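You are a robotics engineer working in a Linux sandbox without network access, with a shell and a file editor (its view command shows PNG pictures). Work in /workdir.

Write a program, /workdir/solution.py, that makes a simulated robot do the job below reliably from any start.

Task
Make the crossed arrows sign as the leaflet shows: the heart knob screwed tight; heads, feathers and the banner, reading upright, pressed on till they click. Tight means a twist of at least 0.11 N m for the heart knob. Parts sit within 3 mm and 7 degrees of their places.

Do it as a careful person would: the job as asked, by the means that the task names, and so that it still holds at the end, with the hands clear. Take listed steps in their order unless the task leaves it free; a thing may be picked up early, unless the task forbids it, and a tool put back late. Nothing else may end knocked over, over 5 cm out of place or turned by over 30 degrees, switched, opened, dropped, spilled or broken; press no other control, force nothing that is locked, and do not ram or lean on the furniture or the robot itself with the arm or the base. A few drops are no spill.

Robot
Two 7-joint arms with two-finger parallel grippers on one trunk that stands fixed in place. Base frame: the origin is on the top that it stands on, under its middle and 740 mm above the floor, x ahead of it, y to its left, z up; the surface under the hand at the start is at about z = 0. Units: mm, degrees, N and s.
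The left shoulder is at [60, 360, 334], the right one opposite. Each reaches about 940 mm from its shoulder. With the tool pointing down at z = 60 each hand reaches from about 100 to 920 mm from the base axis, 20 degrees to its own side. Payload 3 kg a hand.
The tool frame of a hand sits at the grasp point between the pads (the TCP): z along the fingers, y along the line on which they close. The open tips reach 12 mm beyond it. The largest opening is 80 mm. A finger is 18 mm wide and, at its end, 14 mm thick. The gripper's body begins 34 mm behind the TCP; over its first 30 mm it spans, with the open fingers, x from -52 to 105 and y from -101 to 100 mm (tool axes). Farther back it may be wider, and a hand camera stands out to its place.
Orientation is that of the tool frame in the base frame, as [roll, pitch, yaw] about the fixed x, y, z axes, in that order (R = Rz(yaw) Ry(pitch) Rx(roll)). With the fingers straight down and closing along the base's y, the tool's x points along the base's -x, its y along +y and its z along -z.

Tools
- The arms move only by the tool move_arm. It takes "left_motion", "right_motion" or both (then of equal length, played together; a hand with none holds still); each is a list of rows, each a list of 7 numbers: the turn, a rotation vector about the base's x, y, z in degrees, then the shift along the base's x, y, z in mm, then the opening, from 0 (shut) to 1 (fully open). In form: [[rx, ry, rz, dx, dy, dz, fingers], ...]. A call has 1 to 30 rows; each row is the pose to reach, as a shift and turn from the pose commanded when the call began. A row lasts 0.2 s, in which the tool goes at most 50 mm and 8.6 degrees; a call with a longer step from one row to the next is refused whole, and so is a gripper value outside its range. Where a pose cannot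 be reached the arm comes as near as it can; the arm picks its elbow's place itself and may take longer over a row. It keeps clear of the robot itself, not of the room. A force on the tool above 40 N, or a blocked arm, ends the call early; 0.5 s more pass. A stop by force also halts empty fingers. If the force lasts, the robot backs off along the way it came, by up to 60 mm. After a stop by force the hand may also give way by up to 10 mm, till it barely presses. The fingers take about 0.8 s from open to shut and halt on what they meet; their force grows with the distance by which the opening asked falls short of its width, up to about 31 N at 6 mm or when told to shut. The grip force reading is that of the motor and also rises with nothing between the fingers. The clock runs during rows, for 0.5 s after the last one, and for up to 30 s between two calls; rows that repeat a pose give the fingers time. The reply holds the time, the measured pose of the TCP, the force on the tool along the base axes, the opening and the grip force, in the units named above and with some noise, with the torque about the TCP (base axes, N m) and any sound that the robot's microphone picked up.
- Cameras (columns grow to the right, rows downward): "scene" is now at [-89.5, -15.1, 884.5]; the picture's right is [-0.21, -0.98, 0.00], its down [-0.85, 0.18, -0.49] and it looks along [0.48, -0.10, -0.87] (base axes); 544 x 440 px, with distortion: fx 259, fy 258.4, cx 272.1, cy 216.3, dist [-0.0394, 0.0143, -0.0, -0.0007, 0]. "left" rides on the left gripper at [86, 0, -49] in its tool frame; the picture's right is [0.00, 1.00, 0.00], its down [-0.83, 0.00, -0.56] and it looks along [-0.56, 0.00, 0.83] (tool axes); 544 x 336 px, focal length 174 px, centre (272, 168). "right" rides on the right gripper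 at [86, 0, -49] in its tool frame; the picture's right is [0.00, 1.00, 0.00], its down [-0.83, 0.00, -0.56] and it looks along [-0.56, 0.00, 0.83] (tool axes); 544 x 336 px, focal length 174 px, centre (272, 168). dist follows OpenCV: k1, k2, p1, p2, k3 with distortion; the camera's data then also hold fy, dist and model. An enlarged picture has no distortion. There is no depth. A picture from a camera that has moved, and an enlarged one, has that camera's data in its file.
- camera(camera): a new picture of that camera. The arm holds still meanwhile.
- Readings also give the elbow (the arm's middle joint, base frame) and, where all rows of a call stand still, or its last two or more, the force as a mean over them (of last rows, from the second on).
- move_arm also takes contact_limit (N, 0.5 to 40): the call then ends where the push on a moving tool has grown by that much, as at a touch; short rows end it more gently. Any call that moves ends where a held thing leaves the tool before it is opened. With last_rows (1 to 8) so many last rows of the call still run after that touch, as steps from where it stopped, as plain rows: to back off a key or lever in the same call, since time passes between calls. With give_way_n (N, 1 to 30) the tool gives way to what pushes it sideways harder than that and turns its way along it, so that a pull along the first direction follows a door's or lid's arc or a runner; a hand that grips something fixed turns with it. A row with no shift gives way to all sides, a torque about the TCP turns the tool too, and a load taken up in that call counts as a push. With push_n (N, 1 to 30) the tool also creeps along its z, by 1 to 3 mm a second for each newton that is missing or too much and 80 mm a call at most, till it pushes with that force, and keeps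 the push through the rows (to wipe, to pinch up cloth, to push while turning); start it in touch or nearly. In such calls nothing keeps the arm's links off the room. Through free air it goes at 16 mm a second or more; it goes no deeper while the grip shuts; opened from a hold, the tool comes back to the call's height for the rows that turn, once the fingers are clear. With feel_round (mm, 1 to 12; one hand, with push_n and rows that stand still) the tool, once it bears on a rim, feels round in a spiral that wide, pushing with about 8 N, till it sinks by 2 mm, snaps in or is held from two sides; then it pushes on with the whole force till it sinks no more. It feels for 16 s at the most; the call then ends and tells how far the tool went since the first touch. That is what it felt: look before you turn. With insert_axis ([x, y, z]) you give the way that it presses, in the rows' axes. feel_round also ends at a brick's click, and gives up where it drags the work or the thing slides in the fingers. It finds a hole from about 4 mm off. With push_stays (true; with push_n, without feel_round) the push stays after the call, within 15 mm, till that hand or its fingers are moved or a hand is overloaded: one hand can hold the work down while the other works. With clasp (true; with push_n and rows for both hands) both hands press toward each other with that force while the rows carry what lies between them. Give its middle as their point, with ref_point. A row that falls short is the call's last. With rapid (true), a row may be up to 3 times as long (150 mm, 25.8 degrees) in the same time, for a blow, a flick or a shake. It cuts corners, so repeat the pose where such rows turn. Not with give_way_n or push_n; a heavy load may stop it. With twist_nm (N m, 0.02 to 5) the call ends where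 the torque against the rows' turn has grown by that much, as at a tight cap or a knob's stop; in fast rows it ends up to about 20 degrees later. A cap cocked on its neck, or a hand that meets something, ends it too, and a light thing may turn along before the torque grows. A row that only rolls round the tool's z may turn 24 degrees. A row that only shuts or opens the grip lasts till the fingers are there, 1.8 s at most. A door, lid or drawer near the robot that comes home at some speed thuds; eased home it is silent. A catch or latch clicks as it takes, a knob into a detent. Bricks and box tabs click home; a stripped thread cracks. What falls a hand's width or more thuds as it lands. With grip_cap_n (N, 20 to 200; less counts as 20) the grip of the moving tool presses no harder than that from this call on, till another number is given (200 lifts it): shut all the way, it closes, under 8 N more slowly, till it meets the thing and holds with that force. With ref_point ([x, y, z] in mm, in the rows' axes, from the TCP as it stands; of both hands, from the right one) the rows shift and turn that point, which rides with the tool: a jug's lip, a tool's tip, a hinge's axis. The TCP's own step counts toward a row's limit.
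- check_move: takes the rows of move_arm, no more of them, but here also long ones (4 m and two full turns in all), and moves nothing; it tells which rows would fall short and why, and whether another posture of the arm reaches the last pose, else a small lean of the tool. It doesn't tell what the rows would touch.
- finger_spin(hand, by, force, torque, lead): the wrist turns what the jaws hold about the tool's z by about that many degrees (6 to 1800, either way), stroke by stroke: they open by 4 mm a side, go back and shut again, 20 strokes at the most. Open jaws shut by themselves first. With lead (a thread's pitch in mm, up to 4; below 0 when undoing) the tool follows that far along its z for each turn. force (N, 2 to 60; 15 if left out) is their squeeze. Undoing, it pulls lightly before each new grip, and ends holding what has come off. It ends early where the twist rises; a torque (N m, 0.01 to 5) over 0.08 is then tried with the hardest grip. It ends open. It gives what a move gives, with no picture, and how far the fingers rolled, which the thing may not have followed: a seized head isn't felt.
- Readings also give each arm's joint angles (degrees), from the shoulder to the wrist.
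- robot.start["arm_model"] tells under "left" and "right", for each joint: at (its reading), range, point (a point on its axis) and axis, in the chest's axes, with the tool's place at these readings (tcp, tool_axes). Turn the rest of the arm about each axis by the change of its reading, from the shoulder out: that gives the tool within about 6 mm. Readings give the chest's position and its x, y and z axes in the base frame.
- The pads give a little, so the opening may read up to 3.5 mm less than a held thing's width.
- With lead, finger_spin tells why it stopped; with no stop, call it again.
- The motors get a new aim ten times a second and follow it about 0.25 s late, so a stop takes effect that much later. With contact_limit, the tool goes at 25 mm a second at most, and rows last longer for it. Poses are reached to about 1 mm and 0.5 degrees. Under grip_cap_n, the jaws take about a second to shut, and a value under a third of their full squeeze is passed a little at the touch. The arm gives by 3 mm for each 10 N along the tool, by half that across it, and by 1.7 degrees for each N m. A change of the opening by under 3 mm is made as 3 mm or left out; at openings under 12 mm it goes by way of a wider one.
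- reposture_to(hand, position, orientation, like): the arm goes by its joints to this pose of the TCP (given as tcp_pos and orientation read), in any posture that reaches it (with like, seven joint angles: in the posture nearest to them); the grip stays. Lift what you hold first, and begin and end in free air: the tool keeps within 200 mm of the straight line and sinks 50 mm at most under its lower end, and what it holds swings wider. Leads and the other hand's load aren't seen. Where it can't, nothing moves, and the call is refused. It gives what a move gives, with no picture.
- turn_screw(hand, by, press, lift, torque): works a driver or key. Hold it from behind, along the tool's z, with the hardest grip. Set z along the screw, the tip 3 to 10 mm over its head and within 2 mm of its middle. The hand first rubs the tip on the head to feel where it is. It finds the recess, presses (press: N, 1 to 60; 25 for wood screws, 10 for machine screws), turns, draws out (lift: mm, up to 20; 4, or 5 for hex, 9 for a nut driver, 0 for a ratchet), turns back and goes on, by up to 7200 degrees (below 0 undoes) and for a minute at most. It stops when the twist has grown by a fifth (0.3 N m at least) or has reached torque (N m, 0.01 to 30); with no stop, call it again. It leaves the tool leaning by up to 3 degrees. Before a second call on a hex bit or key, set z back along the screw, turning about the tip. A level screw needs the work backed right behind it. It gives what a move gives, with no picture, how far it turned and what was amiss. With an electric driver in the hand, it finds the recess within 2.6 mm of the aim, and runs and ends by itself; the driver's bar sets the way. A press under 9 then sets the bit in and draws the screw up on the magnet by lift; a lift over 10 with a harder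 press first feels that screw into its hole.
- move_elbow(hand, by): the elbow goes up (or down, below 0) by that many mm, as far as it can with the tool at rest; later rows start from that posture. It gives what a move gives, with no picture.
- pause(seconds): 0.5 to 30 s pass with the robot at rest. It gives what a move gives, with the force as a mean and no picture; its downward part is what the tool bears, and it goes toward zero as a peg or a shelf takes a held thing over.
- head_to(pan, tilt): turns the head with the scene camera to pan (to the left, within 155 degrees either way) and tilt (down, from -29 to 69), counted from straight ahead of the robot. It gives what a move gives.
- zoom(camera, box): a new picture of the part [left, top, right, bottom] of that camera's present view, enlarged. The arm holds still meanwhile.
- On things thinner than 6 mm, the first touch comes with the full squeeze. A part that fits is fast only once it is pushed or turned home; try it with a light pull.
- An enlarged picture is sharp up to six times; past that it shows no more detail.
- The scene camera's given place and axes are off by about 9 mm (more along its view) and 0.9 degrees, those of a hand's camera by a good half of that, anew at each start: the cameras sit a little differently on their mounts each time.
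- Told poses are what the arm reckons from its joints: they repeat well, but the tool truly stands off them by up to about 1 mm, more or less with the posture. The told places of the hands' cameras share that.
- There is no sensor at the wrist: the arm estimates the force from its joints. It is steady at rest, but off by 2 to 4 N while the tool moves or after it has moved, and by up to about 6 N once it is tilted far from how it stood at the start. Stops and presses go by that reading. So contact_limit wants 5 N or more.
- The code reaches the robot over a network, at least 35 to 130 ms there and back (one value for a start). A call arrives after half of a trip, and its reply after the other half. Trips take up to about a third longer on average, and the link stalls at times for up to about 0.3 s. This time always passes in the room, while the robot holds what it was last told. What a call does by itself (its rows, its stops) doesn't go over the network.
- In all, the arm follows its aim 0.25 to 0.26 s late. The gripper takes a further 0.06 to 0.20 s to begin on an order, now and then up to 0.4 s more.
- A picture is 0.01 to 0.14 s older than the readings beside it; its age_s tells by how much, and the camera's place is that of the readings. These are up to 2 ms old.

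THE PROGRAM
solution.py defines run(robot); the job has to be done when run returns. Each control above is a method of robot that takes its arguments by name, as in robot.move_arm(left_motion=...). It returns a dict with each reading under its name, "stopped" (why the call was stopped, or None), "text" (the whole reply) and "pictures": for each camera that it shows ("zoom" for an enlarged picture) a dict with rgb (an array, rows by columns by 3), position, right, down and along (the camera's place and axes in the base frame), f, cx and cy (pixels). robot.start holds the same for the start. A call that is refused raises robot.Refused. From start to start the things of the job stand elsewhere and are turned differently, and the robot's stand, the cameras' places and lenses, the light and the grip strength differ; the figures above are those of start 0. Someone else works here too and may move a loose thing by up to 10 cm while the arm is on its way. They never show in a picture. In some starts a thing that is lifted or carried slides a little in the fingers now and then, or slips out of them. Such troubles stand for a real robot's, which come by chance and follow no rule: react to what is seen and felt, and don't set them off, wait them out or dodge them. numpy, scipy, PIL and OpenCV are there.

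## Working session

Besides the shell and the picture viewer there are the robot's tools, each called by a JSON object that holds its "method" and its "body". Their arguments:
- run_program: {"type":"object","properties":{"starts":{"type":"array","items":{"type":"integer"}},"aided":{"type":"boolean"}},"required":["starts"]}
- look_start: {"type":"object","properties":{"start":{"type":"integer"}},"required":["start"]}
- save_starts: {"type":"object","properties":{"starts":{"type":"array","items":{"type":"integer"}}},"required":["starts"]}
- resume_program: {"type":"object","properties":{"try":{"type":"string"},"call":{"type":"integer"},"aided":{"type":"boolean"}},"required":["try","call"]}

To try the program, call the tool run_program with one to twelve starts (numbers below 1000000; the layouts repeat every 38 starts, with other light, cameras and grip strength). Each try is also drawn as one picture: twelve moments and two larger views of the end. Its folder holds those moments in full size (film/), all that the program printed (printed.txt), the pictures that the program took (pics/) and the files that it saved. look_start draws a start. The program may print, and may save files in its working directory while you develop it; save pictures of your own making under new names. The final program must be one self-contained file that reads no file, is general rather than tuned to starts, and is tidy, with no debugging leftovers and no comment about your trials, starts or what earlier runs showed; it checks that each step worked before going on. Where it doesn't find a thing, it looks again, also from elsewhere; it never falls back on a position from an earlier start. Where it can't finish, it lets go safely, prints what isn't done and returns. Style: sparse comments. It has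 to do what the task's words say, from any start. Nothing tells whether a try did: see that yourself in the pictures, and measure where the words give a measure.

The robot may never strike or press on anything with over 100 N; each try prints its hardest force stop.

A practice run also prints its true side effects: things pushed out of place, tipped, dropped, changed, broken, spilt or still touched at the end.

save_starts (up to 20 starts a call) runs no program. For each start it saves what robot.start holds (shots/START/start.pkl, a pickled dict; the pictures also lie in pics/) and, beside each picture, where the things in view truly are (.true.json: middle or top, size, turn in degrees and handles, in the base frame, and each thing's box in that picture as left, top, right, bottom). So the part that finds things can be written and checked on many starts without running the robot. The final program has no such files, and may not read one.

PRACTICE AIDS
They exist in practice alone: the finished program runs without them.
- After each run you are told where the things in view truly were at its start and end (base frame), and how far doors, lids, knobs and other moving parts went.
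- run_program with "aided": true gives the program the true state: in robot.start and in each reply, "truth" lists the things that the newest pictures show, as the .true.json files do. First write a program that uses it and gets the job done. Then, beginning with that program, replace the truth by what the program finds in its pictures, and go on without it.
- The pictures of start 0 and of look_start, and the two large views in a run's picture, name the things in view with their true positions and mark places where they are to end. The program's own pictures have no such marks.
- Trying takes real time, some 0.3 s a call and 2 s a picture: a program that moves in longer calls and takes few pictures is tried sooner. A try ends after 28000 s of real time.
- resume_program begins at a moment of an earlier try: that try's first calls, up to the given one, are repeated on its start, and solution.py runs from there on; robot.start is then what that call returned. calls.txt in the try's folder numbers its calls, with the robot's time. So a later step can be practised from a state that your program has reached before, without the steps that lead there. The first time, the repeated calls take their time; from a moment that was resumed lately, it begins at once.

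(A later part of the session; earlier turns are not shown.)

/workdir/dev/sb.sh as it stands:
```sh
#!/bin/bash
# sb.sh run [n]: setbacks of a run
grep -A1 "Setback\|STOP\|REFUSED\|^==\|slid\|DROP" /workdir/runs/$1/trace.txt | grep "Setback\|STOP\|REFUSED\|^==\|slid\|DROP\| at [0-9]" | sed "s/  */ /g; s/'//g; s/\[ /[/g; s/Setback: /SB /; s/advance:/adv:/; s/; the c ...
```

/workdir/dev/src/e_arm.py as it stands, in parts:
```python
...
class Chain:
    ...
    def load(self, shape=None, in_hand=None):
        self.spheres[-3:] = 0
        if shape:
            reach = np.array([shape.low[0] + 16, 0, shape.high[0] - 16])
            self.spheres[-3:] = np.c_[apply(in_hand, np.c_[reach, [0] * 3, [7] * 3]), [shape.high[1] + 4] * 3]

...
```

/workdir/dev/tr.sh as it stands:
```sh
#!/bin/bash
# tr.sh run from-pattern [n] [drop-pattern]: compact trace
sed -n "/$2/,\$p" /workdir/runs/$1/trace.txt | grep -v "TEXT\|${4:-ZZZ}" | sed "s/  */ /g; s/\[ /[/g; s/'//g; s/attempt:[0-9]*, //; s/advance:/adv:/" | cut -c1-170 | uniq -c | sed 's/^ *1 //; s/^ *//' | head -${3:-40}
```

{"method": "run_program", "body": {"starts": [51,155,42,58,75,73,50,69,163,186,40,57]}}

```text
start 51: the program ran to its end; ended at 753 s after 528 calls; force stops 1, the hardest at 40 N; side effects: none; picture: runs/036_start51/film.png
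truly, at the start (base frame, mm): round sign middle [360.0, 11.0, 21.0], turned 3.0 degrees; white arrow shaft middle [411.0, 220.0, 12.0], turned 11.0 degrees; brown arrow shaft middle [361.0, -223.0, 12.0], turned 151.0 degrees; white arrow head middle [177.0, 34.0, 5.0], turned 169.0 degrees; white arrow feather middle [111.0, 158.0, 5.0], turned -116.0 degrees; brown arrow head middle [179.0, 286.0, 5.0], turned -70.0 degrees; brown arrow feather middle [344.0, -356.0, 5.0], turned 145.0 degrees; heart knob middle [150.0, -103.0, 13.0], turned -51.0 degrees; word banner middle [467.0, -351.0, 5.0], turned -62.0 degrees; leaflet middle [632.0, -15.0, 133.0], turned -90.0 degrees; light switch rocker middle [734.0, -450.0, 453.0], turned to 7.0 degrees (shut -7.0, open 7.0)
truly, at the end (base frame, mm): round sign middle [363.0, 14.0, 21.0], turned 0.0 degrees; white arrow shaft middle [364.0, 14.0, 29.0], turned 45.0 degrees; brown arrow shaft middle [364.0, 14.0, 29.0], turned 135.0 degrees; white arrow head middle [431.0, 82.0, 37.0], turned 44.0 degrees; white arrow feather middle [111.0, 158.0, 5.0], turned -116.0 degrees; brown arrow head middle [173.0, 312.0, 5.0], turned -55.0 degrees; brown arrow feather middle [344.0, -356.0, 5.0], turned 145.0 degrees; heart knob middle [363.0, 13.0, 45.0], turned 2.0 degrees; word banner middle [467.0, -351.0, 5.0], turned -62.0 degrees; red short wedge block middle [421.0, 433.0, 9.0], turned -3.0 degrees; pink long wedge block middle [428.0, 506.0, 9.0], turned 4.0 degrees; pink slim slant block middle [283.0, 431.0, 9.0], turned 4.0 degrees; red square block middle [283.0, 504.0, 9.0], turned -178.0 degrees; white square block middle [428.0, 577.0, 9.0], turned -176.0 degrees; teal wide slant block middle [283.0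, 577.0, 9.0], turned -176.0 degrees
truly, parts that move: light switch rocker turns from -7 (shut) to 7 (open) degrees: 7 at the start, 7 to 7 on the way, 7 at the end
Not done: brown head, white feather, brown feather, banner. setbacks 12 calls 528 cpu 233

start 155: the program ran to its end; ended at 943 s after 736 calls; force stops 0; side effects: none; picture: runs/036_start155/film.png
truly, at the start (base frame, mm): round sign middle [381.0, -510.0, 21.0], turned -85.0 degrees; white arrow shaft middle [358.0, -322.0, 12.0], turned -15.0 degrees; brown arrow shaft middle [88.0, -645.0, 12.0], turned -111.0 degrees; white arrow head middle [142.0, -459.0, 5.0], turned 42.0 degrees; white arrow feather middle [310.0, -202.0, 5.0], turned 146.0 degrees; brown arrow head middle [154.0, -264.0, 5.0], turned -112.0 degrees; brown arrow feather middle [189.0, -806.0, 5.0], turned -54.0 degrees; heart knob middle [378.0, -777.0, 13.0], turned 139.0 degrees; word banner middle [250.0, -712.0, 5.0], turned -179.0 degrees; pink long wedge block middle [428.0, 6.0, 9.0], turned 4.0 degrees; red short wedge block middle [422.0, -67.0, 9.0], turned -3.0 degrees; white square block middle [428.0, 77.0, 9.0], turned -176.0 degrees; leaflet middle [632.0, 255.0, 133.0], turned -90.0 degrees; red square block middle [283.0, 4.0, 9.0], turned -178.0 degrees; pink slim slant block middle [283.0, -69.0, 9.0], turned 4.0 degrees; teal wide slant block middle [283.0, 77.0, 9.0], turned -176.0 degrees
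truly, at the end (base frame, mm): round sign middle [382.0, -509.0, 21.0], turned -85.0 degrees; white arrow shaft middle [382.0, -509.0, 29.0], turned -40.0 degrees; brown arrow shaft middle [382.0, -508.0, 29.0], turned 51.0 degrees; white arrow head middle [456.0, -569.0, 37.0], turned -40.0 degrees; white arrow feather middle [316.0, -455.0, 37.0], turned -40.0 degrees; brown arrow head middle [442.0, -434.0, 37.0], turned 51.0 degrees; brown arrow feather middle [328.0, -574.0, 37.0], turned 50.0 degrees; heart knob middle [380.0, -509.0, 45.0], turned -82.0 degrees; word banner middle [290.0, -517.0, 23.0], turned -85.0 degrees; pink long wedge block middle [428.0, 431.0, 9.0], turned 177.0 degrees; pink slim slant block middle [428.0, 506.0, 9.0], turned 177.0 degrees; red short wedge block middle [276.0, 504.0, 9.0], turned -178.0 degrees; teal wide slant block middle [428.0, 579.0, 9.0], turned 2.0 degrees; quilt frame middle [358.0, 255.0, 18.0], turned -90.0 degrees; leaflet middle [632.0, 255.0, 133.0], turned -90.0 degrees
The sign is finished. setbacks 0 calls 736 cpu 127

start 42: the program ran to its end; ended at 714 s after 581 calls; force stops 0; side effects: none; picture: runs/036_start42/film.png
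truly, at the start (base frame, mm): round sign middle [325.0, -47.0, 21.0], turned -88.0 degrees; white arrow shaft middle [443.0, 200.0, 12.0], turned -82.0 degrees; brown arrow shaft middle [305.0, -251.0, 12.0], turned -11.0 degrees; white arrow head middle [376.0, -393.0, 5.0], turned -11.0 degrees; white arrow feather middle [274.0, 244.0, 5.0], turned -147.0 degrees; brown arrow head middle [135.0, 64.0, 5.0], turned 24.0 degrees; brown arrow feather middle [251.0, -455.0, 5.0], turned 175.0 degrees; heart knob middle [185.0, -368.0, 13.0], turned -63.0 degrees; word banner middle [492.0, -398.0, 5.0], turned -21.0 degrees; leaflet middle [582.0, -65.0, 133.0], turned -90.0 degrees; light switch rocker middle [684.0, -500.0, 453.0], turned to 7.0 degrees (shut -7.0, open 7.0); red short wedge block middle [371.0, 383.0, 9.0], turned -3.0 degrees
truly, at the end (base frame, mm): round sign middle [328.0, -46.0, 21.0], turned -89.0 degrees; white arrow shaft middle [328.0, -47.0, 29.0], turned -44.0 degrees; brown arrow shaft middle [328.0, -47.0, 29.0], turned 46.0 degrees; white arrow head middle [397.0, -114.0, 37.0], turned -44.0 degrees; white arrow feather middle [267.0, 12.0, 37.0], turned -44.0 degrees; brown arrow head middle [395.0, 21.0, 37.0], turned 45.0 degrees; brown arrow feather middle [269.0, -108.0, 37.0], turned 45.0 degrees; heart knob middle [327.0, -47.0, 45.0], turned -87.0 degrees; word banner middle [236.0, -47.0, 23.0], turned -89.0 degrees; pink long wedge block middle [378.0, 456.0, 9.0], turned 4.0 degrees; red short wedge block middle [371.0, 383.0, 9.0], turned -3.0 degrees; white square block middle [378.0, 527.0, 9.0], turned -176.0 degrees; pink slim slant block middle [233.0, 381.0, 9.0], turned 4.0 degrees; teal wide slant block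 middle [233.0, 527.0, 9.0], turned -176.0 degrees
truly, parts that move: light switch rocker turns from -7 (shut) to 7 (open) degrees: 7 at the start, 7 to 7 on the way, 7 at the end
The sign is finished. setbacks 0 calls 581 cpu 87

start 58: the program ran to its end; ended at 924 s after 759 calls; force stops 1, the hardest at 41 N; side effects: none; picture: runs/036_start58/film.png
truly, at the start (base frame, mm): round sign middle [374.0, -434.0, 21.0], turned -87.0 degrees; white arrow shaft middle [179.0, -392.0, 12.0], turned 85.0 degrees; brown arrow shaft middle [317.0, -586.0, 12.0], turned -180.0 degrees; white arrow head middle [180.0, -667.0, 5.0], turned 123.0 degrees; white arrow feather middle [426.0, -149.0, 5.0], turned 33.0 degrees; brown arrow head middle [135.0, -247.0, 5.0], turned -167.0 degrees; brown arrow feather middle [305.0, -694.0, 5.0], turned -135.0 degrees; heart knob middle [480.0, -624.0, 13.0], turned -143.0 degrees; word banner middle [135.0, -762.0, 5.0], turned -77.0 degrees; red short wedge block middle [422.0, 33.0, 9.0], turned -3.0 degrees; pink long wedge block middle [428.0, 106.0, 9.0], turned 4.0 degrees; white square block middle [428.0, 177.0, 9.0], turned -176.0 degrees; leaflet middle [632.0, 355.0, 133.0], turned -90.0 degrees; leaflet middle [627.0, -393.0, 133.0], turned -90.0 degrees; pink slim slant block middle [283.0, 31.0, 9.0], turned 4.0 degrees
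truly, at the end (base frame, mm): round sign middle [374.0, -436.0, 21.0], turned -87.0 degrees; white arrow shaft middle [374.0, -436.0, 29.0], turned -42.0 degrees; brown arrow shaft middle [374.0, -436.0, 29.0], turned 48.0 degrees; white arrow head middle [445.0, -500.0, 37.0], turned -42.0 degrees; white arrow feather middle [311.0, -378.0, 37.0], turned -42.0 degrees; brown arrow head middle [438.0, -365.0, 37.0], turned 48.0 degrees; brown arrow feather middle [317.0, -499.0, 37.0], turned 48.0 degrees; heart knob middle [372.0, -436.0, 45.0], turned -84.0 degrees; word banner middle [282.0, -440.0, 23.0], turned -88.0 degrees; quilt frame middle [358.0, 355.0, 18.0], turned -90.0 degrees; pink long wedge block middle [428.0, 531.0, 9.0], turned 177.0 degrees; leaflet middle [632.0, 355.0, 133.0], turned -90.0 degrees; pink slim slant block middle [428.0, 606.0, 9.0], turned 177.0 degrees; red short wedge block middle [276.0, 604.0, 9.0], turned -178.0 degrees
truly, parts that move: light switch rocker turns from -7 (shut) to 7 (open) degrees: 7 at the start, 7 to 7 on the way, 7 at the end
The sign is finished. setbacks 3 calls 759 cpu 120

start 75: the program ran to its end; ended at 766 s after 630 calls; force stops 0; side effects: none; picture: runs/036_start75/film.png
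truly, at the start (base frame, mm): round sign middle [333.0, 9.0, 21.0], turned -8.0 degrees; white arrow shaft middle [110.0, 243.0, 12.0], turned 1.0 degrees; brown arrow shaft middle [292.0, -163.0, 12.0], turned 2.0 degrees; white arrow head middle [248.0, -255.0, 5.0], turned 15.0 degrees; white arrow feather middle [458.0, 303.0, 5.0], turned 64.0 degrees; brown arrow head middle [405.0, 201.0, 5.0], turned 110.0 degrees; brown arrow feather middle [503.0, -268.0, 5.0], turned 133.0 degrees; heart knob middle [481.0, -376.0, 13.0], turned 174.0 degrees; word banner middle [386.0, -247.0, 5.0], turned 75.0 degrees; leaflet middle [605.0, 20.0, 133.0], turned -91.0 degrees; light switch rocker middle [734.0, -450.0, 453.0], turned to 7.0 degrees (shut -7.0, open 7.0)
truly, at the end (base frame, mm): round sign middle [339.0, 11.0, 21.0], turned -10.0 degrees; white arrow shaft middle [339.0, 11.0, 29.0], turned 35.0 degrees; brown arrow shaft middle [339.0, 11.0, 29.0], turned 125.0 degrees; white arrow head middle [417.0, 66.0, 37.0], turned 35.0 degrees; white arrow feather middle [270.0, -38.0, 37.0], turned 35.0 degrees; brown arrow head middle [284.0, 89.0, 37.0], turned 125.0 degrees; brown arrow feather middle [388.0, -59.0, 37.0], turned 125.0 degrees; heart knob middle [339.0, 10.0, 45.0], turned -8.0 degrees; word banner middle [323.0, -80.0, 23.0], turned -10.0 degrees; red short wedge block middle [421.0, 433.0, 9.0], turned -3.0 degrees; pink long wedge block middle [428.0, 506.0, 9.0], turned 4.0 degrees; pink slim slant block middle [283.0, 431.0, 9.0], turned 4.0 degrees; red square block middle [283.0, 504.0, 9.0], turned -178.0 degrees; white square block middle [428.0, 577.0, 9.0], turned -176.0 degrees; teal wide slant block middle [283.0, 577.0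, 9.0], turned -176.0 degrees
truly, parts that move: light switch rocker turns from -7 (shut) to 7 (open) degrees: 7 at the start, 7 to 7 on the way, 7 at the end
The sign is finished. setbacks 0 calls 630 cpu 83

start 73: the program ran to its end; ended at 867 s after 722 calls; force stops 0; side effects: none; picture: runs/036_start73/film.png
truly, at the start (base frame, mm): round sign middle [321.0, -247.0, 21.0], turned -88.0 degrees; white arrow shaft middle [323.0, -42.0, 12.0], turned -4.0 degrees; brown arrow shaft middle [317.0, -494.0, 12.0], turned 102.0 degrees; white arrow feather middle [124.0, -208.0, 5.0], turned 109.0 degrees; brown arrow head middle [444.0, 70.0, 5.0], turned 87.0 degrees; brown arrow feather middle [426.0, -553.0, 5.0], turned -173.0 degrees; heart knob middle [403.0, -667.0, 13.0], turned 100.0 degrees; leaflet middle [560.0, -285.0, 133.0], turned -90.0 degrees; light switch rocker middle [684.0, -700.0, 453.0], turned to 7.0 degrees (shut -7.0, open 7.0); red short wedge block middle [371.0, 183.0, 9.0], turned -3.0 degrees
truly, at the end (base frame, mm): round sign middle [324.0, -255.0, 21.0], turned -87.0 degrees; white arrow shaft middle [324.0, -254.0, 29.0], turned -42.0 degrees; brown arrow shaft middle [325.0, -255.0, 29.0], turned 48.0 degrees; white arrow head middle [395.0, -319.0, 37.0], turned -42.0 degrees; white arrow feather middle [262.0, -197.0, 37.0], turned -42.0 degrees; brown arrow head middle [389.0, -184.0, 37.0], turned 48.0 degrees; brown arrow feather middle [267.0, -317.0, 37.0], turned 47.0 degrees; heart knob middle [323.0, -255.0, 45.0], turned -84.0 degrees; word banner middle [233.0, -259.0, 23.0], turned -87.0 degrees; leaflet middle [582.0, 505.0, 133.0], turned -90.0 degrees; quilt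 frame middle [308.0, 505.0, 18.0], turned -90.0 degrees; white square block middle [378.0, 327.0, 9.0], turned -176.0 degrees; teal wide slant block middle [233.0, 327.0, 9.0], turned -176.0 degrees; pink long wedge block middle [378.0, 256.0, 9.0], turned 4.0 degrees
truly, parts that move: light switch rocker turns from -7 (shut) to 7 (open) degrees: 7 at the start, 7 to 7 on the way, 7 at the end
The sign is finished. setbacks 1 calls 722 cpu 113

start 50: the program ran to its end; ended at 710 s after 589 calls; force stops 0; side effects: none; picture: runs/036_start50/film.png
truly, at the start (base frame, mm): round sign middle [314.0, -1.0, 21.0], turned -93.0 degrees; white arrow shaft middle [387.0, 170.0, 12.0], turned -7.0 degrees; brown arrow shaft middle [355.0, -182.0, 12.0], turned 9.0 degrees; white arrow head middle [67.0, -217.0, 5.0], turned -38.0 degrees; white arrow feather middle [109.0, 95.0, 5.0], turned 49.0 degrees; brown arrow head middle [412.0, 270.0, 5.0], turned -25.0 degrees; brown arrow feather middle [387.0, -299.0, 5.0], turned -39.0 degrees; heart knob middle [434.0, -406.0, 13.0], turned 55.0 degrees; word banner middle [146.0, -201.0, 5.0], turned 79.0 degrees; leaflet middle [615.0, -6.0, 133.0], turned -92.0 degrees; light switch rocker middle [734.0, -450.0, 453.0], turned to 7.0 degrees (shut -7.0, open 7.0)
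truly, at the end (base frame, mm): round sign middle [316.0, 4.0, 21.0], turned -97.0 degrees; white arrow shaft middle [316.0, 4.0, 29.0], turned -53.0 degrees; brown arrow shaft middle [316.0, 4.0, 29.0], turned 37.0 degrees; white arrow head middle [374.0, -71.0, 37.0], turned -52.0 degrees; white arrow feather middle [264.0, 72.0, 37.0], turned -53.0 degrees; brown arrow head middle [391.0, 62.0, 37.0], turned 37.0 degrees; brown arrow feather middle [248.0, -47.0, 37.0], turned 38.0 degrees; heart knob middle [315.0, 4.0, 45.0], turned -97.0 degrees; word banner middle [225.0, 16.0, 23.0], turned -97.0 degrees; red short wedge block middle [421.0, 433.0, 9.0], turned -3.0 degrees; pink long wedge block middle [428.0, 506.0, 9.0], turned 4.0 degrees; pink slim slant block middle [283.0, 431.0, 9.0], turned 4.0 degrees; red square block middle [283.0, 504.0, 9.0], turned -178.0 degrees; white square block middle [428.0, 577.0, 9.0], turned -176.0 degrees; teal wide slant block middle [283.0, 577.0, 9.0], turned -176.0 degrees
truly, parts that move: light switch rocker turns from -7 (shut) to 7 (open) degrees: 7 at the start, 7 to 7 on the way, 7 at the end
The sign is finished. setbacks 0 calls 589 cpu 81

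start 69: the program ran to its end; ended at 827 s after 688 calls; force stops 0; side effects: none; picture: runs/036_start69/film.png
truly, at the start (base frame, mm): round sign middle [322.0, -35.0, 21.0], turned -87.0 degrees; white arrow shaft middle [323.0, 146.0, 12.0], turned 4.0 degrees; brown arrow shaft middle [415.0, -217.0, 12.0], turned 7.0 degrees; white arrow head middle [170.0, -268.0, 5.0], turned -162.0 degrees; white arrow feather middle [317.0, 254.0, 5.0], turned 14.0 degrees; brown arrow head middle [203.0, 276.0, 5.0], turned 122.0 degrees; brown arrow feather middle [399.0, -295.0, 5.0], turned -111.0 degrees; heart knob middle [312.0, -332.0, 13.0], turned -107.0 degrees; word banner middle [555.0, -376.0, 5.0], turned -75.0 degrees; leaflet middle [612.0, 32.0, 133.0], turned -90.0 degrees; light switch rocker middle [734.0, -450.0, 453.0], turned to 7.0 degrees (shut -7.0, open 7.0)
truly, at the end (base frame, mm): round sign middle [322.0, -39.0, 21.0], turned -86.0 degrees; white arrow shaft middle [322.0, -39.0, 29.0], turned -41.0 degrees; brown arrow shaft middle [322.0, -39.0, 29.0], turned 49.0 degrees; white arrow head middle [394.0, -102.0, 37.0], turned -41.0 degrees; white arrow feather middle [258.0, 17.0, 37.0], turned -41.0 degrees; brown arrow head middle [385.0, 33.0, 37.0], turned 49.0 degrees; brown arrow feather middle [266.0, -103.0, 37.0], turned 49.0 degrees; heart knob middle [320.0, -39.0, 45.0], turned -85.0 degrees; word banner middle [230.0, -45.0, 23.0], turned -87.0 degrees; red short wedge block middle [421.0, 433.0, 9.0], turned -3.0 degrees; pink long wedge block middle [428.0, 506.0, 9.0], turned 4.0 degrees; pink slim slant block middle [283.0, 431.0, 9.0], turned 4.0 degrees; red square block middle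 [283.0, 504.0, 9.0], turned -178.0 degrees; white square block middle [428.0, 577.0, 9.0], turned -176.0 degrees; teal wide slant block middle [283.0, 577.0, 9.0], turned -176.0 degrees
truly, parts that move: light switch rocker turns from -7 (shut) to 7 (open) degrees: 7 at the start, 7 to 7 on the way, 7 at the end
The sign is finished. setbacks 1 calls 688 cpu 86

start 163: the program ran to its end; ended at 918 s after 735 calls; force stops 0; side effects: none; picture: runs/036_start163/film.png
truly, at the start (base frame, mm): round sign middle [339.0, -441.0, 21.0], turned -87.0 degrees; white arrow shaft middle [438.0, -181.0, 12.0], turned -95.0 degrees; brown arrow shaft middle [281.0, -634.0, 12.0], turned 24.0 degrees; white arrow head middle [420.0, -745.0, 5.0], turned 146.0 degrees; white arrow feather middle [100.0, -176.0, 5.0], turned -175.0 degrees; brown arrow head middle [278.0, -123.0, 5.0], turned -45.0 degrees; brown arrow feather middle [521.0, -767.0, 5.0], turned -167.0 degrees; word banner middle [475.0, -646.0, 5.0], turned 64.0 degrees; red short wedge block middle [422.0, 33.0, 9.0], turned -3.0 degrees; pink long wedge block middle [428.0, 106.0, 9.0], turned 4.0 degrees; leaflet middle [607.0, -287.0, 133.0], turned -87.0 degrees; white square block middle [428.0, 177.0, 9.0], turned -176.0 degrees; pink slim slant block middle [283.0, 31.0, 9.0], turned 4.0 degrees; red square block middle [283.0, 104.0, 9.0], turned -178.0 degrees; leaflet middle [632.0, 355.0, 133.0], turned -90.0 degrees; teal wide slant block middle [283.0, 177.0, 9.0], turned -176.0 degrees
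truly, at the end (base frame, mm): round sign middle [340.0, -444.0, 21.0], turned -87.0 degrees; white arrow shaft middle [340.0, -444.0, 29.0], turned -42.0 degrees; brown arrow shaft middle [340.0, -444.0, 29.0], turned 48.0 degrees; white arrow head middle [411.0, -508.0, 37.0], turned -42.0 degrees; white arrow feather middle [277.0, -387.0, 37.0], turned -42.0 degrees; brown arrow head middle [404.0, -373.0, 37.0], turned 48.0 degrees; brown arrow feather middle [283.0, -507.0, 37.0], turned 48.0 degrees; heart knob middle [338.0, -444.0, 45.0], turned -84.0 degrees; word banner middle [248.0, -448.0, 23.0], turned -87.0 degrees; quilt frame middle [358.0, 355.0, 18.0], turned -90.0 degrees; pink long wedge block middle [428.0, 531.0, 9.0], turned 177.0 degrees; leaflet middle [632.0, 355.0, 133.0], turned -90.0 degrees; pink slim slant block middle [428.0, 606.0, 9.0], turned 177.0 degrees; red short wedge block middle [276.0, 604.0, 9.0], turned -178.0 degrees
truly, parts that move: light switch rocker turns from -7 (shut) to 7 (open) degrees: 7 at the start, 7 to 7 on the way, 7 at the end
The sign is finished. setbacks 0 calls 735 cpu 106

start 186: the program ran to its end; ended at 934 s after 755 calls; force stops 0; side effects: none; picture: runs/036_start186/film.png
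truly, at the start (base frame, mm): round sign middle [295.0, -353.0, 21.0], turned 139.0 degrees; white arrow shaft middle [282.0, -81.0, 12.0], turned 176.0 degrees; brown arrow shaft middle [506.0, -523.0, 12.0], turned 92.0 degrees; white arrow head middle [405.0, -588.0, 5.0], turned 84.0 degrees; white arrow feather middle [433.0, 3.0, 5.0], turned -117.0 degrees; brown arrow head middle [329.0, 34.0, 5.0], turned 97.0 degrees; heart knob middle [371.0, -677.0, 13.0], turned 173.0 degrees; word banner middle [600.0, -628.0, 5.0], turned -118.0 degrees; leaflet middle [632.0, -315.0, 133.0], turned -90.0 degrees; red short wedge block middle [421.0, 133.0, 9.0], turned -3.0 degrees; pink long wedge block middle [428.0, 206.0, 9.0], turned 4.0 degrees; light switch rocker middle [734.0, -750.0, 453.0], turned to 7.0 degrees (shut -7.0, open 7.0); pink slim slant block middle [283.0, 131.0, 9.0], turned 4.0 degrees; white square block middle [428.0, 277.0, 9.0], turned -176.0 degrees
truly, at the end (base frame, mm): round sign middle [293.0, -358.0, 21.0], turned 138.0 degrees; white arrow shaft middle [293.0, -358.0, 29.0], turned -177.0 degrees; brown arrow shaft middle [294.0, -358.0, 29.0], turned -87.0 degrees; white arrow head middle [198.0, -363.0, 37.0], turned -177.0 degrees; white arrow feather middle [378.0, -354.0, 37.0], turned -177.0 degrees; brown arrow head middle [299.0, -454.0, 37.0], turned -87.0 degrees; brown arrow feather middle [289.0, -273.0, 37.0], turned -87.0 degrees; heart knob middle [294.0, -357.0, 45.0], turned 139.0 degrees; word banner middle [355.0, -290.0, 23.0], turned 138.0 degrees; quilt frame middle [358.0, 455.0, 18.0], turned -90.0 degrees; leaflet middle [632.0, 455.0, 133.0], turned -90.0 degrees; white square block middle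 [428.0, 277.0, 9.0], turned -176.0 degrees; pink long wedge block middle [428.0, 631.0, 9.0], turned 177.0 degrees; teal wide slant block middle [283.0, 277.0, 9.0], turned -176.0 degrees
truly, parts that move: light switch rocker turns from -7 (shut) to 7 (open) degrees: 7 at the start, 7 to 7 on the way, 7 at the end
The sign is finished. setbacks 2 calls 755 cpu 150

start 40: the program ran to its end; ended at 882 s after 721 calls; force stops 0; side effects: none; picture: runs/036_start40/film.png
truly, at the start (base frame, mm): round sign middle [342.0, -309.0, 21.0], turned -92.0 degrees; white arrow shaft middle [399.0, -66.0, 12.0], turned 92.0 degrees; brown arrow shaft middle [454.0, -575.0, 12.0], turned -62.0 degrees; white arrow head middle [266.0, -504.0, 5.0], turned -66.0 degrees; white arrow feather middle [328.0, 24.0, 5.0], turned 30.0 degrees; brown arrow head middle [107.0, -207.0, 5.0], turned -142.0 degrees; brown arrow feather middle [313.0, -719.0, 5.0], turned -170.0 degrees; heart knob middle [163.0, -485.0, 13.0], turned -158.0 degrees; word banner middle [232.0, -618.0, 5.0], turned 138.0 degrees; leaflet middle [628.0, -318.0, 133.0], turned -90.0 degrees; red short wedge block middle [421.0, 133.0, 9.0], turned -3.0 degrees; pink long wedge block middle [428.0, 206.0, 9.0], turned 4.0 degrees
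truly, at the end (base frame, mm): round sign middle [343.0, -313.0, 21.0], turned -92.0 degrees; white arrow shaft middle [343.0, -314.0, 29.0], turned -47.0 degrees; brown arrow shaft middle [343.0, -314.0, 29.0], turned 43.0 degrees; white arrow head middle [409.0, -383.0, 37.0], turned -47.0 degrees; white arrow feather middle [285.0, -252.0, 37.0], turned -47.0 degrees; brown arrow head middle [413.0, -249.0, 37.0], turned 43.0 degrees; brown arrow feather middle [281.0, -372.0, 37.0], turned 43.0 degrees; heart knob middle [342.0, -313.0, 45.0], turned -91.0 degrees; word banner middle [251.0, -311.0, 23.0], turned -92.0 degrees; quilt frame middle [358.0, 455.0, 18.0], turned -90.0 degrees; leaflet middle [632.0, 455.0, 133.0], turned -90.0 degrees; white square block middle [428.0, 277.0, 9.0], turned -176.0 degrees; pink long wedge block middle [428.0, 631.0, 9.0], turned 177.0 degrees; teal wide slant block middle [283.0, 277.0, 9.0], turned -176.0 degrees
truly, parts that move: light switch rocker turns from -7 (shut) to 7 (open) degrees: 7 at the start, 7 to 7 on the way, 7 at the end
The sign is finished. setbacks 0 calls 721 cpu 117

start 57: the program ran to its end; ended at 1267 s after 1050 calls; force stops 0; side effects: none; picture: runs/036_start57/film.png
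truly, at the start (base frame, mm): round sign middle [344.0, -394.0, 21.0], turned -105.0 degrees; white arrow shaft middle [496.0, -144.0, 12.0], turned -15.0 degrees; brown arrow shaft middle [339.0, -596.0, 12.0], turned 163.0 degrees; white arrow head middle [488.0, -705.0, 5.0], turned -50.0 degrees; white arrow feather middle [257.0, -140.0, 5.0], turned -15.0 degrees; brown arrow head middle [292.0, -43.0, 5.0], turned 39.0 degrees; word banner middle [281.0, -728.0, 5.0], turned 105.0 degrees; red short wedge block middle [422.0, 33.0, 9.0], turned -3.0 degrees; pink long wedge block middle [428.0, 106.0, 9.0], turned 4.0 degrees; leaflet middle [624.0, -430.0, 133.0], turned -90.0 degrees; white square block middle [428.0, 177.0, 9.0], turned -176.0 degrees; pink slim slant block middle [283.0, 31.0, 9.0], turned 4.0 degrees; red square block middle [283.0, 104.0, 9.0], turned -178.0 degrees; leaflet middle [632.0, 355.0, 133.0], turned -90.0 degrees; teal wide slant block middle [283.0, 177.0, 9.0], turned -176.0 degrees
truly, at the end (base frame, mm): round sign middle [344.0, -396.0, 21.0], turned -105.0 degrees; white arrow shaft middle [345.0, -396.0, 30.0], turned -61.0 degrees; brown arrow shaft middle [345.0, -396.0, 29.0], turned 29.0 degrees; white arrow head middle [392.0, -479.0, 37.0], turned -61.0 degrees; white arrow feather middle [303.0, -322.0, 37.0], turned -60.0 degrees; brown arrow head middle [428.0, -349.0, 37.0], turned 29.0 degrees; brown arrow feather middle [271.0, -437.0, 37.0], turned 29.0 degrees; heart knob middle [343.0, -396.0, 45.0], turned -108.0 degrees; word banner middle [256.0, -372.0, 23.0], turned -105.0 degrees; quilt frame middle [358.0, 355.0, 18.0], turned -90.0 degrees; pink long wedge block middle [428.0, 531.0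, 9.0], turned 177.0 degrees; leaflet middle [632.0, 355.0, 133.0], turned -90.0 degrees; pink slim slant block middle [428.0, 606.0, 9.0], turned 177.0 degrees; red short wedge block middle [276.0, 604.0, 9.0], turned -178.0 degrees
truly, parts that move: light switch rocker turns from -7 (shut) to 7 (open) degrees: 7 at the start, 7 to 7 on the way, 7 at the end
The sign is finished. setbacks 0 calls 1050 cpu 146
```

```bash
cd /workdir; dev/sb.sh 036_start51 40; for s in 58 73 69 186; do echo "--- $s"; dev/sb.sh 036_start$s 30 | grep -v "^==" ; done
```

```text
== white shaft call 12
== brown shaft call 64
== heart knob call 106
== white head call 297
== brown head call 444
STOP 478 move_arm stopped in row 1 (right hand): the force on the tool passed its limit at 40 N ; the commanded pose is now the me
SB the brown head is not held as it should be. at 478 [adv:1919, take:1524, clasp:1535, check_grip:1540]
SB the brown head is out of reach. at 495 [adv:1905, nudge:1506]
SB the brown head is out of reach. at 498 [adv:1905, nudge:1506]
SB the brown head is out of reach. at 501 [adv:1905, nudge:1506]
SB the brown head is out of reach. at 504 [adv:1905, nudge:1506]
SB the brown head is out of reach. at 507 [adv:1905, nudge:1506]
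SB the brown head is out of reach. at 510 [adv:1905, nudge:1506]
SB the brown head is out of reach. at 513 [adv:1905, nudge:1506]
SB the brown head is out of reach. at 516 [adv:1905, nudge:1506]
SB the brown head is out of reach. at 519 [adv:1905, nudge:1506]
SB the brown head is out of reach. at 522 [adv:1905, nudge:1506]
SB the brown head is out of reach. at 525 [adv:1905, nudge:1506]

--- 58

STOP 60 repo stopped (right hand): the force on the tool passed its limit at 41 N ; the commanded pose is now the measured on
SB the right arm was stopped (stopped (right hand): the force on the tool passed its limit at 41 N ). at 60 [adv:1925, lay:1574, carry:955, swing_level:983, swing_level:984, swing_level:983, swing_level:985, sw
REFUSED 73 repo [329. -187. 82.] [-51. -19. 99. 165. 84. 23. -107.] 
REFUSED 74 repo [333. -186. 81.] [1. 2. 42. 168. 61. 4. -92.] 
REFUSED 75 repo [333. -186. 81.] [9. 2. 34. 167. 62. 4. -92.] 
REFUSED 76 repo [333. -186. 81.] [-46. -43. 97. 164. 94. 46. -106.] 
REFUSED 77 repo [333. -186. 81.] [-57. -12. 104. 165. 80. 17. -104.] 
REFUSED 78 repo [333. -186. 81.] [-6. 2. 48. 168. 60. 4. -91.] 
REFUSED 81 repo [441. -111. 153.] [-8. 7. 54. 153. 68. -10. -168.] 
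REFUSED 82 repo [369. 33. 153.] [-3. 12. 55. 143. 78. 15. -156.] 
REFUSED 83 repo [495. -244. 205.] [-18. -9. 44. 155. 74. 4. -172.] 
REFUSED 84 repo [540. -154. 276.] [-2. -7. 33. 146. 70. 5. -169.] 
REFUSED 85 repo [281. 79. 197.] [35. -1. 35. 149. 63. 8. -168.] 
STOP 514 repo stopped (right hand): the held thing left the tool
SB the right arm was stopped (stopped (right hand): the held thing left the tool). at 514 [adv:1922, attach:1642, line_up:1595, carry:955, swing_level:985, swing:921]
SB the right arm cannot move that way. at 518 [recover:1939, let_go:1565, rise:856, go:839, glide:814, inch:818, follow:835]

--- 73

SB the heart knob no longer lies as it did. at 159 [adv:1919, take:1519]
REFUSED 454 repo [287. 123. 80.] [-50. 30. 79. 162. -70. 31. -12.] 
REFUSED 493 repo [115. -152. 105.] [93. 16. -8. 141. -0. 13. 13.] 
REFUSED 494 repo [115. -152. 105.] [101. 17. -15. 141. 7. 14. 8.] 

--- 69

SB the brown shaft does not go on. at 142 [adv:1922, attach:1647]

--- 186

SB the seat of the brown feather is not to be seen. at 610 [adv:1922, attach:1642, line_up:1613]
SB the brown feather no longer lies as it did. at 634 [adv:1919, take:1519]
```

```bash
cd /workdir; dev/tr.sh 036_start51 "== brown head" 30; cat dev/cl.py; python3 dev/cl.py 036_start51 468 484; cat dev/pk.py
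```

```text
== brown head call 444
saw sign [365.9 16.5 3.5 -0.3 0.2 -0.7] 0.72 0.68
saw sign [365.7 16.4 3.7 -0.1 0.1 -0.6] 0.43 0.63
saw sign [361.2 11.6 3.4 -0. 0.3 -0.3] 0.72 0.83
saw sign [361.3 11.6 3.4 0. 0.4 -0.4] 0.57 0.88
saw sign [366.2 15. 3.9 -0.4 -0.1 -0.5] 0.72 0.78
saw sign [360.7 15.7 3.6 0.4 0.1 -0.4] 0.71 0.86
mount right [1.5 -1.2 4.2 -0.3 -0.1 -0.1] 0.29
saw brown head [178.4 284.8 0. 0. 0. -70.5] 0.95 1.0
fit brown head [-1. -0.8 -0.9 -0.1 -0. -0.3] 1.0
STOP 478 move_arm stopped in row 1 (right hand): the force on the tool passed its limit at 40 N (the readings are from after the stop); the commanded pose is now the me
Setback: the brown head is not held as it should be.
at 478 [adv:1919, take:1524, clasp:1535, check_grip:1540]
saw brown head [173.3 313.5 0. 0. 0. -54.7] 0.76 1.0
saw brown head [172.4 312.4 0. 0. 0. -54.9] 0.81 1.0
Setback: the brown head is out of reach.
at 495 [adv:1905, nudge:1506]
saw brown head [172.1 312.4 0. 0. 0. -55. ] 0.8 1.0
Setback: the brown head is out of reach.
at 498 [adv:1905, nudge:1506]
saw brown head [172. 312.4 0. 0. 0. -55. ] 0.8 1.0
Setback: the brown head is out of reach.
at 501 [adv:1905, nudge:1506]
saw brown head [172. 312.4 0. 0. 0. -55. ] 0.8 1.0
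Setback: the brown head is out of reach.
at 504 [adv:1905, nudge:1506]
saw brown head [172. 312.4 0. 0. 0. -54.9] 0.8 1.0
Setback: the brown head is out of reach.
at 507 [adv:1905, nudge:1506]
saw brown head [172. 312.4 0. 0. 0. -55. ] 0.8 1.0
import sys, pickle, numpy as np
np.set_printoptions(precision=1, suppress=True, linewidth=220)
L=pickle.load(open(f'/workdir/runs/{sys.argv[1]}/log.pkl','rb'))
a,b=int(sys.argv[2]),int(sys.argv[3]); side=sys.argv[4] if len(sys.argv)>4 else None
for i in range(a,min(b+1,len(L))):
    n,kw,r=L[i]
    if isinstance(r,str): print(i,n,'REFUSED',r[:80]); continue
    if n in('camera','zoom','check_move'): print(i,n,kw.get('camera',''),r['text'][:200].replace('\n',' | ') if n=='check_move' else ''); continue
    s=side or kw.get('hand') or ('left' if 'left_motion' in kw else 'right')
    m=kw.get(s+'_motion'); o={k:v for k,v in kw.items() if k in('push_n','contact_limit','twist_nm')}
    f=lambda v:' '.join('%.1f'%x for x in v); g=lambda v:' '.join('%.0f'%x for x in v)
    print(i,n[:4],s[0],'t%.0f'%r['time_s'],len(m) if m else '',o or '','|',f(r[s+'_tcp_pos']),'|',g(r[s+'_orientation']),'| q',g(r[s+'_joint angles']),'| F',g(r[s+'_wrist_force']),'w%.1f'%r[s+'_width'],(r['stopped'] or '')[:50],r.get('heard',''))
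468 camera right 
469 zoom right 
470 move r t542 2  | 244.8 250.0 106.5 | -180 27 -44 | q 28 41 43 115 -1 24 -74 | F 0 -1 1 w53.8  
471 check_move  every row is in reach
472 move r t544 5  | 187.7 290.4 45.2 | 180 27 -44 | q 41 50 36 109 -4 19 -68 | F 1 0 2 w53.8  
473 zoom right 
474 check_move  every row is in reach
475 move r t545 1  | 181.3 294.5 41.0 | -180 27 -44 | q 42 51 36 108 -5 18 -68 | F 0 -0 2 w53.8  
476 check_move  every row is in reach
477 move r t549 18 {'contact_limit': 8} | 180.7 294.8 16.6 | -180 27 -44 | q 43 54 34 107 -5 17 -68 | F 0 0 3 w53.8  
478 move r t550 2  | 183.9 296.5 24.3 | -179 27 -43 | q 43 53 35 107 -5 16 -68 | F 1 1 7 w0.0 stopped in row 1 (right hand): the force on the to 
479 check_move  every row is in reach
480 move r t551 1  | 183.3 295.9 24.3 | -179 27 -43 | q 43 53 35 107 -5 16 -68 | F 1 2 4 w0.0  
481 move r t552 2  | 182.6 295.3 23.5 | -179 27 -43 | q 43 53 35 107 -5 16 -68 | F 1 -1 3 w54.2  
482 check_move  every row is in reach
483 move r t554 5  | 182.6 295.3 45.5 | -179 27 -43 | q 42 50 36 108 -5 18 -68 | F 1 0 2 w54.2  
484 check_move  every row is in reach
# pk.py run cols scale call...  : montage of the pictures of these calls (negative: from the end)
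from vis import *
L=load(sys.argv[1]); P=[(i,next(iter(r['pictures'].values()))['rgb']) for i,(n,kw,r) in enumerate(L) if n in('camera','zoom') and isinstance(r,dict)]
if len(sys.argv)<3: print([i for i,_ in P]); sys.exit()
ims=[]
for c in map(int,sys.argv[4:]):
    i,im=P[c] if c<0 else min(P,key=lambda p:abs(p[0]-c)); im=(255*(im/255.)**.75).astype(np.uint8); s=float(sys.argv[3]); im=cv2.resize(im,None,fx=s,fy=s,interpolation=cv2.INTER_CUBIC if s>1 else cv2.INTER_AREA); cv2.putText(im,str(i),(3,14),0,.5,(255,255,0),1); ims.append(im)
save('dev/v.png',ims,int(sys.argv[2]))
```

```bash
cd /workdir; python3 dev/pk.py 036_start51 2 0.9 469 473 488 494; python3 - <<'E'
import pickle
L=pickle.load(open('/workdir/runs/036_start51/log.pkl','rb'))
print(L[478][2]['text'])
E
```

```text
time_s: 550.0
left_tcp_pos: [379.9, 450.3, 400.0]
left_orientation: [-180.0, 0.0, -179.9]
left_wrist_force: [1.8, -1.5, -1.6]
left_mean force: [1.83, -1.33, -1.51]
left_moment: [0.22, 0.18, -0.05]
left_width: 53.8
left_finger_force: 0.0
left_joint angles: [-14.7, -41.6, -0.8, 146.4, -0.6, 75.2, -15.2]
left_elbow: [-83.8, 323.0, 624.9]
right_tcp_pos: [183.9, 296.5, 24.3]
right_orientation: [-179.2, 27.0, -43.3]
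right_wrist_force: [1.2, 1.2, 6.6]
right_mean force: [0.73, -1.34, 5.78]
right_moment: [-0.11, 0.04, 0.13]
right_width: 0.0
right_finger_force: 21.0
right_joint angles: [42.7, 53.1, 34.7, 106.9, -5.4, 16.4, -68.2]
right_elbow: [244.0, -126.1, 469.9]
right joints allow a turn about the tool's z of: [20.0, -50.0]
chest position: [-0.0, -0.1, 334.0]
chest axes: [[1.0, 0.0, 0.0], [0.0, 1.0, 0.0001], [0.0, -0.0001, 1.0]]
head pan, tilt: [-15.0, 62.1]
stops so far: 1, the hardest at 40 N
stopped in row 1 (right hand): the force on the tool passed its limit at 40 N (the readings are from after the stop); the commanded pose is now the measured one
```

View /workdir/dev/v.png

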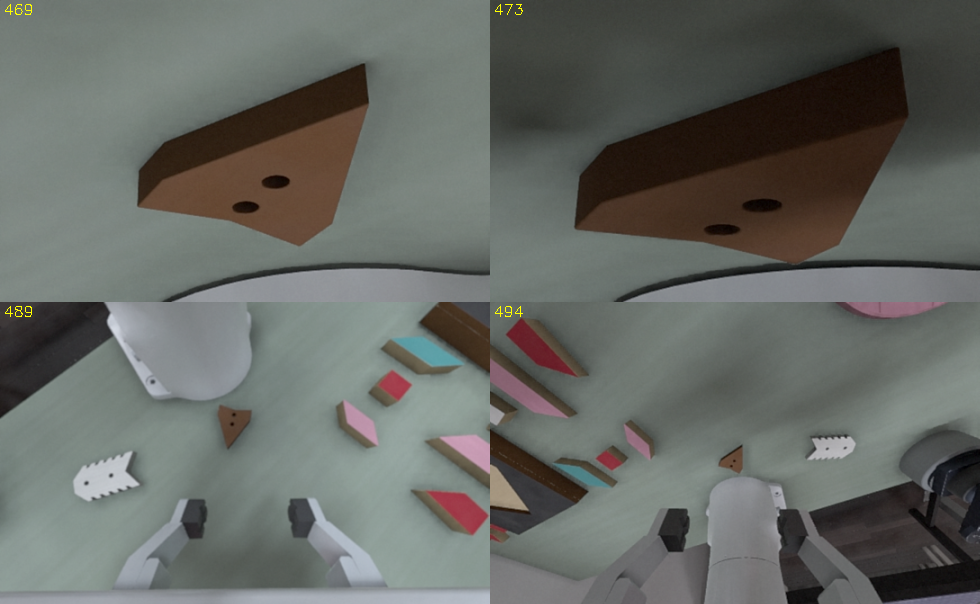

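```bash
cd /workdir; python3 dev/cl.py 036_start58 50 72 | grep -v check_move; python3 dev/cl.py 036_start58 508 520 | grep -v check_move;  dev/tr.sh 036_start69 "== brown shaft" 42 "fit sign"
```

```text
50 move r t79 2  | 172.8 -469.1 15.4 | -180 10 -95 | q -71 22 30 163 143 -5 89 | F 1 -1 1 w15.4  
51 repo r t80   | 173.7 -470.1 23.8 | -180 10 -95 | q -76 21 35 163 144 -6 89 | F 0 -0 -2 w15.4  
52 repo r t81   | 175.4 -471.2 40.2 | -180 10 -95 | q -88 20 45 164 146 -10 85 | F 1 -2 1 w15.4  
53 repo r t82   | 182.2 -478.7 53.0 | -180 10 -95 | q -95 19 52 162 149 -14 81 | F 1 -1 -1 w15.4  
54 repo r t83   | 191.1 -487.0 64.0 | -180 10 -95 | q -104 21 62 161 145 -18 86 | F -0 -1 0 w15.4  
55 repo r t84   | 199.9 -495.1 75.8 | -180 10 -95 | q -108 21 66 159 148 -22 83 | F 1 -0 -1 w15.4  
56 repo r t84   | 204.4 -499.7 81.0 | -180 10 -95 | q -110 22 67 158 149 -23 82 | F 2 -1 -1 w15.4  
57 repo r t86   | 279.4 -376.5 81.4 | -180 10 -95 | q -74 18 65 157 159 -17 105 | F 2 -1 0 w15.4  
58 repo r t88   | 279.4 -373.4 81.2 | 180 10 -50 | q -64 23 62 154 149 -25 77 | F 0 0 -1 w15.4  
59 repo r t89   | 284.2 -369.3 81.9 | -180 10 -6 | q -55 25 62 153 139 -31 51 | F 14 -3 0 w23.8  
60 repo r t91   | 302.9 -360.8 84.4 | 179 7 30 | q -45 22 60 154 133 -30 28 | F 24 3 2 w39.4 stopped (right hand): the force on the tool passed 
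61 repo r t93   | 281.4 -266.6 85.3 | 179 6 62 | q -7 15 44 153 144 -25 8 | F 12 13 -1 w31.9  
62 repo r t94   | 271.2 -256.4 83.0 | 179 8 69 | q 1 16 39 153 146 -26 4 | F 3 -1 -2 w14.8  
63 repo r t95   | 259.2 -245.5 81.8 | -180 10 75 | q 8 17 36 152 146 -27 1 | F 1 -2 -1 w14.8  
64 camera right 
65 repo r t98   | 289.8 -224.6 81.3 | -180 10 120 | q 35 14 13 150 145 -23 -39 | F 2 -3 0 w14.8  
66 repo r t99   | 309.2 -209.4 82.4 | -180 10 150 | q 38 13 11 151 139 -19 -62 | F -1 -0 -1 w14.8  
67 repo r t100   | 329.1 -194.8 81.5 | -180 10 -180 | q 33 13 14 149 137 -15 -92 | F 1 2 -1 w14.8  
68 repo r t102   | 331.0 -190.2 81.9 | -180 10 -150 | q 14 12 28 149 142 -13 -132 | F 1 -1 -1 w14.8  
69 repo r t103   | 330.7 -189.4 82.1 | -180 10 -135 | q -0 14 42 149 140 -13 -146 | F -0 -2 1 w14.8  
70 repo r t104   | 330.9 -188.7 81.6 | -180 10 -127 | q -7 16 48 149 138 -14 -154 | F 0 -1 1 w14.8  
71 repo r t105   | 330.6 -188.8 81.6 | -180 10 -124 | q -15 18 57 151 129 -16 -147 | F 0 -1 -1 w14.8  
72 repo r t106   | 330.3 -188.6 81.5 | -180 10 -120 | q -21 19 63 152 122 -16 -145 | F 0 0 1 w14.8  
508 repo r t644   | 139.9 -155.0 38.0 | -180 0 14 | q 73 15 -21 162 -128 -7 -12 | F 2 -2 -1 w54.2  
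510 move r t648 18 {'contact_limit': 8} | 140.0 -155.4 13.7 | -180 0 14 | q 54 20 -2 160 -133 -1 -8 | F 2 -3 3 w54.2  
511 move r t650 2  | 140.0 -155.4 13.8 | -180 0 14 | q 54 20 -2 160 -133 -1 -8 | F 2 -3 3 w43.5  
513 move r t652 7  | 140.1 -155.5 80.3 | -180 0 14 | q 116 12 -59 160 -144 -17 8 | F 0 -3 1 w43.2  
514 repo r t654   | 229.0 -154.9 82.0 | 180 -0 -22 | q 93 17 -52 152 -142 -22 28 | F 1 -0 2 w0.0 stopped (right hand): the held thing left the tool 
515 move r t656 2  | 228.0 -154.8 81.7 | 180 -0 -22 | q 93 17 -52 152 -142 -22 28 | F 1 -3 2 w53.9  
517 move r t657 5  | 228.5 -155.0 104.2 | 180 -0 -22 | q 102 14 -60 151 -150 -25 36 | F 0 -2 1 w53.9  
519 repo r t662   | 265.3 17.0 227.0 | -167 23 -114 | q 49 -17 11 162 -36 12 31 | F -0 -0 -1 w53.9  
520 repo r t666   | 228.9 -154.6 104.0 | -180 0 158 | q -7 -45 84 173 77 46 25 | F -0 -1 1 w53.9  
== brown shaft call 67
saw brown shaft [416.3 -216.5 0. 0. 0. 7.3] 0.79 0.96
fit brown shaft [0.2 0.3 -0. -0. -0. -0. ] 0.95
grip brown shaft left 7 15.2 [0.1 0.3 -0.1 0.1 0. -0.1] [0.1 1. 0.1] [60. 48. 0. 96. -0. 36. -113.]
held [-0.2 -1.1 -0.1 -2.7 0.1 0.4] 0.94
off [-1. -2.2 19.4 -2.8 -0.1 0.4]
held [0.7 -1. 0.3 -3.1 0.1 0.3] 0.94
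off [0.4 0.5 -0.1 -0.4 -0.2 0.1]
short 7.69 [1. 0.1 1. ] [-0.2 0.1 -7.2 0.1 0.1 -0. ] 137.7
held [0.1 -0.4 -0.2 -2.9 -0.1 0.6] 0.94
off [0. -0.4 18.8 0.3 -0.1 0.3]
held [0.4 -0.5 -0.1 -2.8 -0. 0.6] 0.95
off [0.2 0.3 -0.5 0.4 -0.1 0.3]
short 7.29 [0.1 0. 0.3] [-0.3 0.1 -6.8 0.1 0.2 -0. ] 137.9
held [0.2 -0.7 -0.1 -2.8 0. 0.6] 0.95
off [-0.2 0. 19.3 0.1 -0.2 -0. ]
held [0.3 -0.7 0. -2.6 -0.1 0.6] 0.95
off [-0.1 0.2 -0.6 0.2 -0.3 0. ]
short 7.55 [1. 0.6 1.5] [-0.1 -0. -7.1 0.1 -0.1 -0. ] 138.1
Setback: the brown shaft does not go on.
at 142 [adv:1922, attach:1647]
saw brown shaft [359.8 161. 0. 0. 0. 4.7] 0.68 0.79
fit brown shaft [0.3 -0.1 0.4 -0. 0. -0. ] 0.85
grip brown shaft left 21 15.2 [0.2 0.1 -0.7 -0.1 0. 0. ] [-0.3 0.2 0.5] [30. 20. 0. 157. -3. 3. -142.]
held [-0.9 -0.6 -0.5 -0.1 0.3 0.4] 0.92
off [-1.1 -0.2 18. -0.2 0.1 0.3]
held [-0.4 -0.3 -0.7 -0.3 0.2 0.4] 0.94
off [-0. 0.4 0.3 -0.3 0. -0.1]
short 0.56 [2.1 0.4 -0.2] [0.1 -0.2 -0.1 -0.3 -0.2 0.1] 141.5
push [-0.7 2.5 8.5] [0.1 0.3 0. -0.3 -0.1 0.1]
fit brown shaft [0.2 -0.6 0.4 -0.8 -0.3 0.1] 0.92
== heart knob call 197
saw heart knob [314.7 -332.3 0. 0. 0. -106.8] 0.98 1.0
fit heart knob [0.1 -0.4 -0.7 0. 0. 0.1] 1.0
grip heart knob left 21 42.6 [0.1 0.3 0.5 -0.1 0.1 -0.1] [-0.4 0.5 0.5] [36. 76. 55. 69. -62. 64. -57.]
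held [0.7 -0.3 -0.4 -0.6 0.5 0.1] 0.9
off [1.2 -0.2 18.3 -0.4 0.4 -0. ]
held [0.9 -0.1 -0.3 -0.4 0.3 0.1] 0.94
off [0.6 -0.5 0.2 0.2 -0.3 -0. ]
short -0.37 [0.8 0.7 1.3] [0.1 -0.4 0.9 -0. 0.1 0. ] 141.5
track [0.7 0.1 28.9] along -0.1
turn 5 [22. 5. 15. -2. 3. 7.] [-3. -0.3 9.2] [31. 21. 22. 141. -21. 21. -194.]
```

```bash
cd /workdir; python3 dev/pk.py 035_start87 2 0.9 146 148 152 160; grep -n "saw brown shaft\|aslant" runs/035_start87/trace.txt | head -20; grep -n "saw white shaft\|aslant" runs/033_start80/trace.txt | head
```

```text
1:   saw brown shaft [ 285.6 -637.9   -4.8    1.5   -0.5   23.6] 0.62 0.93
34:   saw brown shaft [ 280.9 -634.1    0.     0.     0.    23.8] 0.75 0.98
40:   saw brown shaft [ 275.6 -621.8    0.     0.     0.    25.9] 0.76 0.56
42:   aslant brown shaft False 0.7
43:   aslant brown shaft False 0.7
44:   saw brown shaft [ 275.4 -621.6    0.     0.     0.    26. ] 0.85 0.38
46:   aslant brown shaft False 0.7
47:   aslant brown shaft False 0.7
48:   aslant brown shaft False 0.7
49:   saw brown shaft [ 276.  -622.1    0.     0.     0.    25.8] 0.68 0.57
51:   aslant brown shaft False 0.7
52:   aslant brown shaft False 0.7
53:   saw brown shaft [ 276.1 -623.9    0.     0.     0.    26. ] 0.81 0.4
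55:   aslant brown shaft False 0.7
56:   aslant brown shaft False 0.7
57:   aslant brown shaft False 0.7
58:   aslant brown shaft False 0.7
59:   aslant brown shaft False 0.7
60:   aslant brown shaft False 0.7
61:   saw brown shaft [ 274.9 -619.9    0.     0.     0.    26.1] 0.76 0.44
7:   saw white shaft [444.3 200.5   0.    0.    0.  -82.3] 0.8 0.88
13:   saw white shaft [427.2 201.    0.    0.    0.  -76.1] 0.84 0.39
14:   saw white shaft [427.3 200.9   0.    0.    0.  -76.1] 0.79 0.38
15:   saw white shaft [ 583.5  146.2    0.     0.     0.  -174.5] 0.61 0.21
17:   aslant white shaft False 0.7
18:   aslant white shaft False 0.7
19:   saw white shaft [425.5 200.2   0.    0.    0.  -76.7] 0.89 0.31
20:   saw white shaft [495.2 -11.1   0.    0.    0.   89.9] 0.49 0.38
22:   aslant white shaft False 0.7
23:   aslant white shaft False 0.7
```

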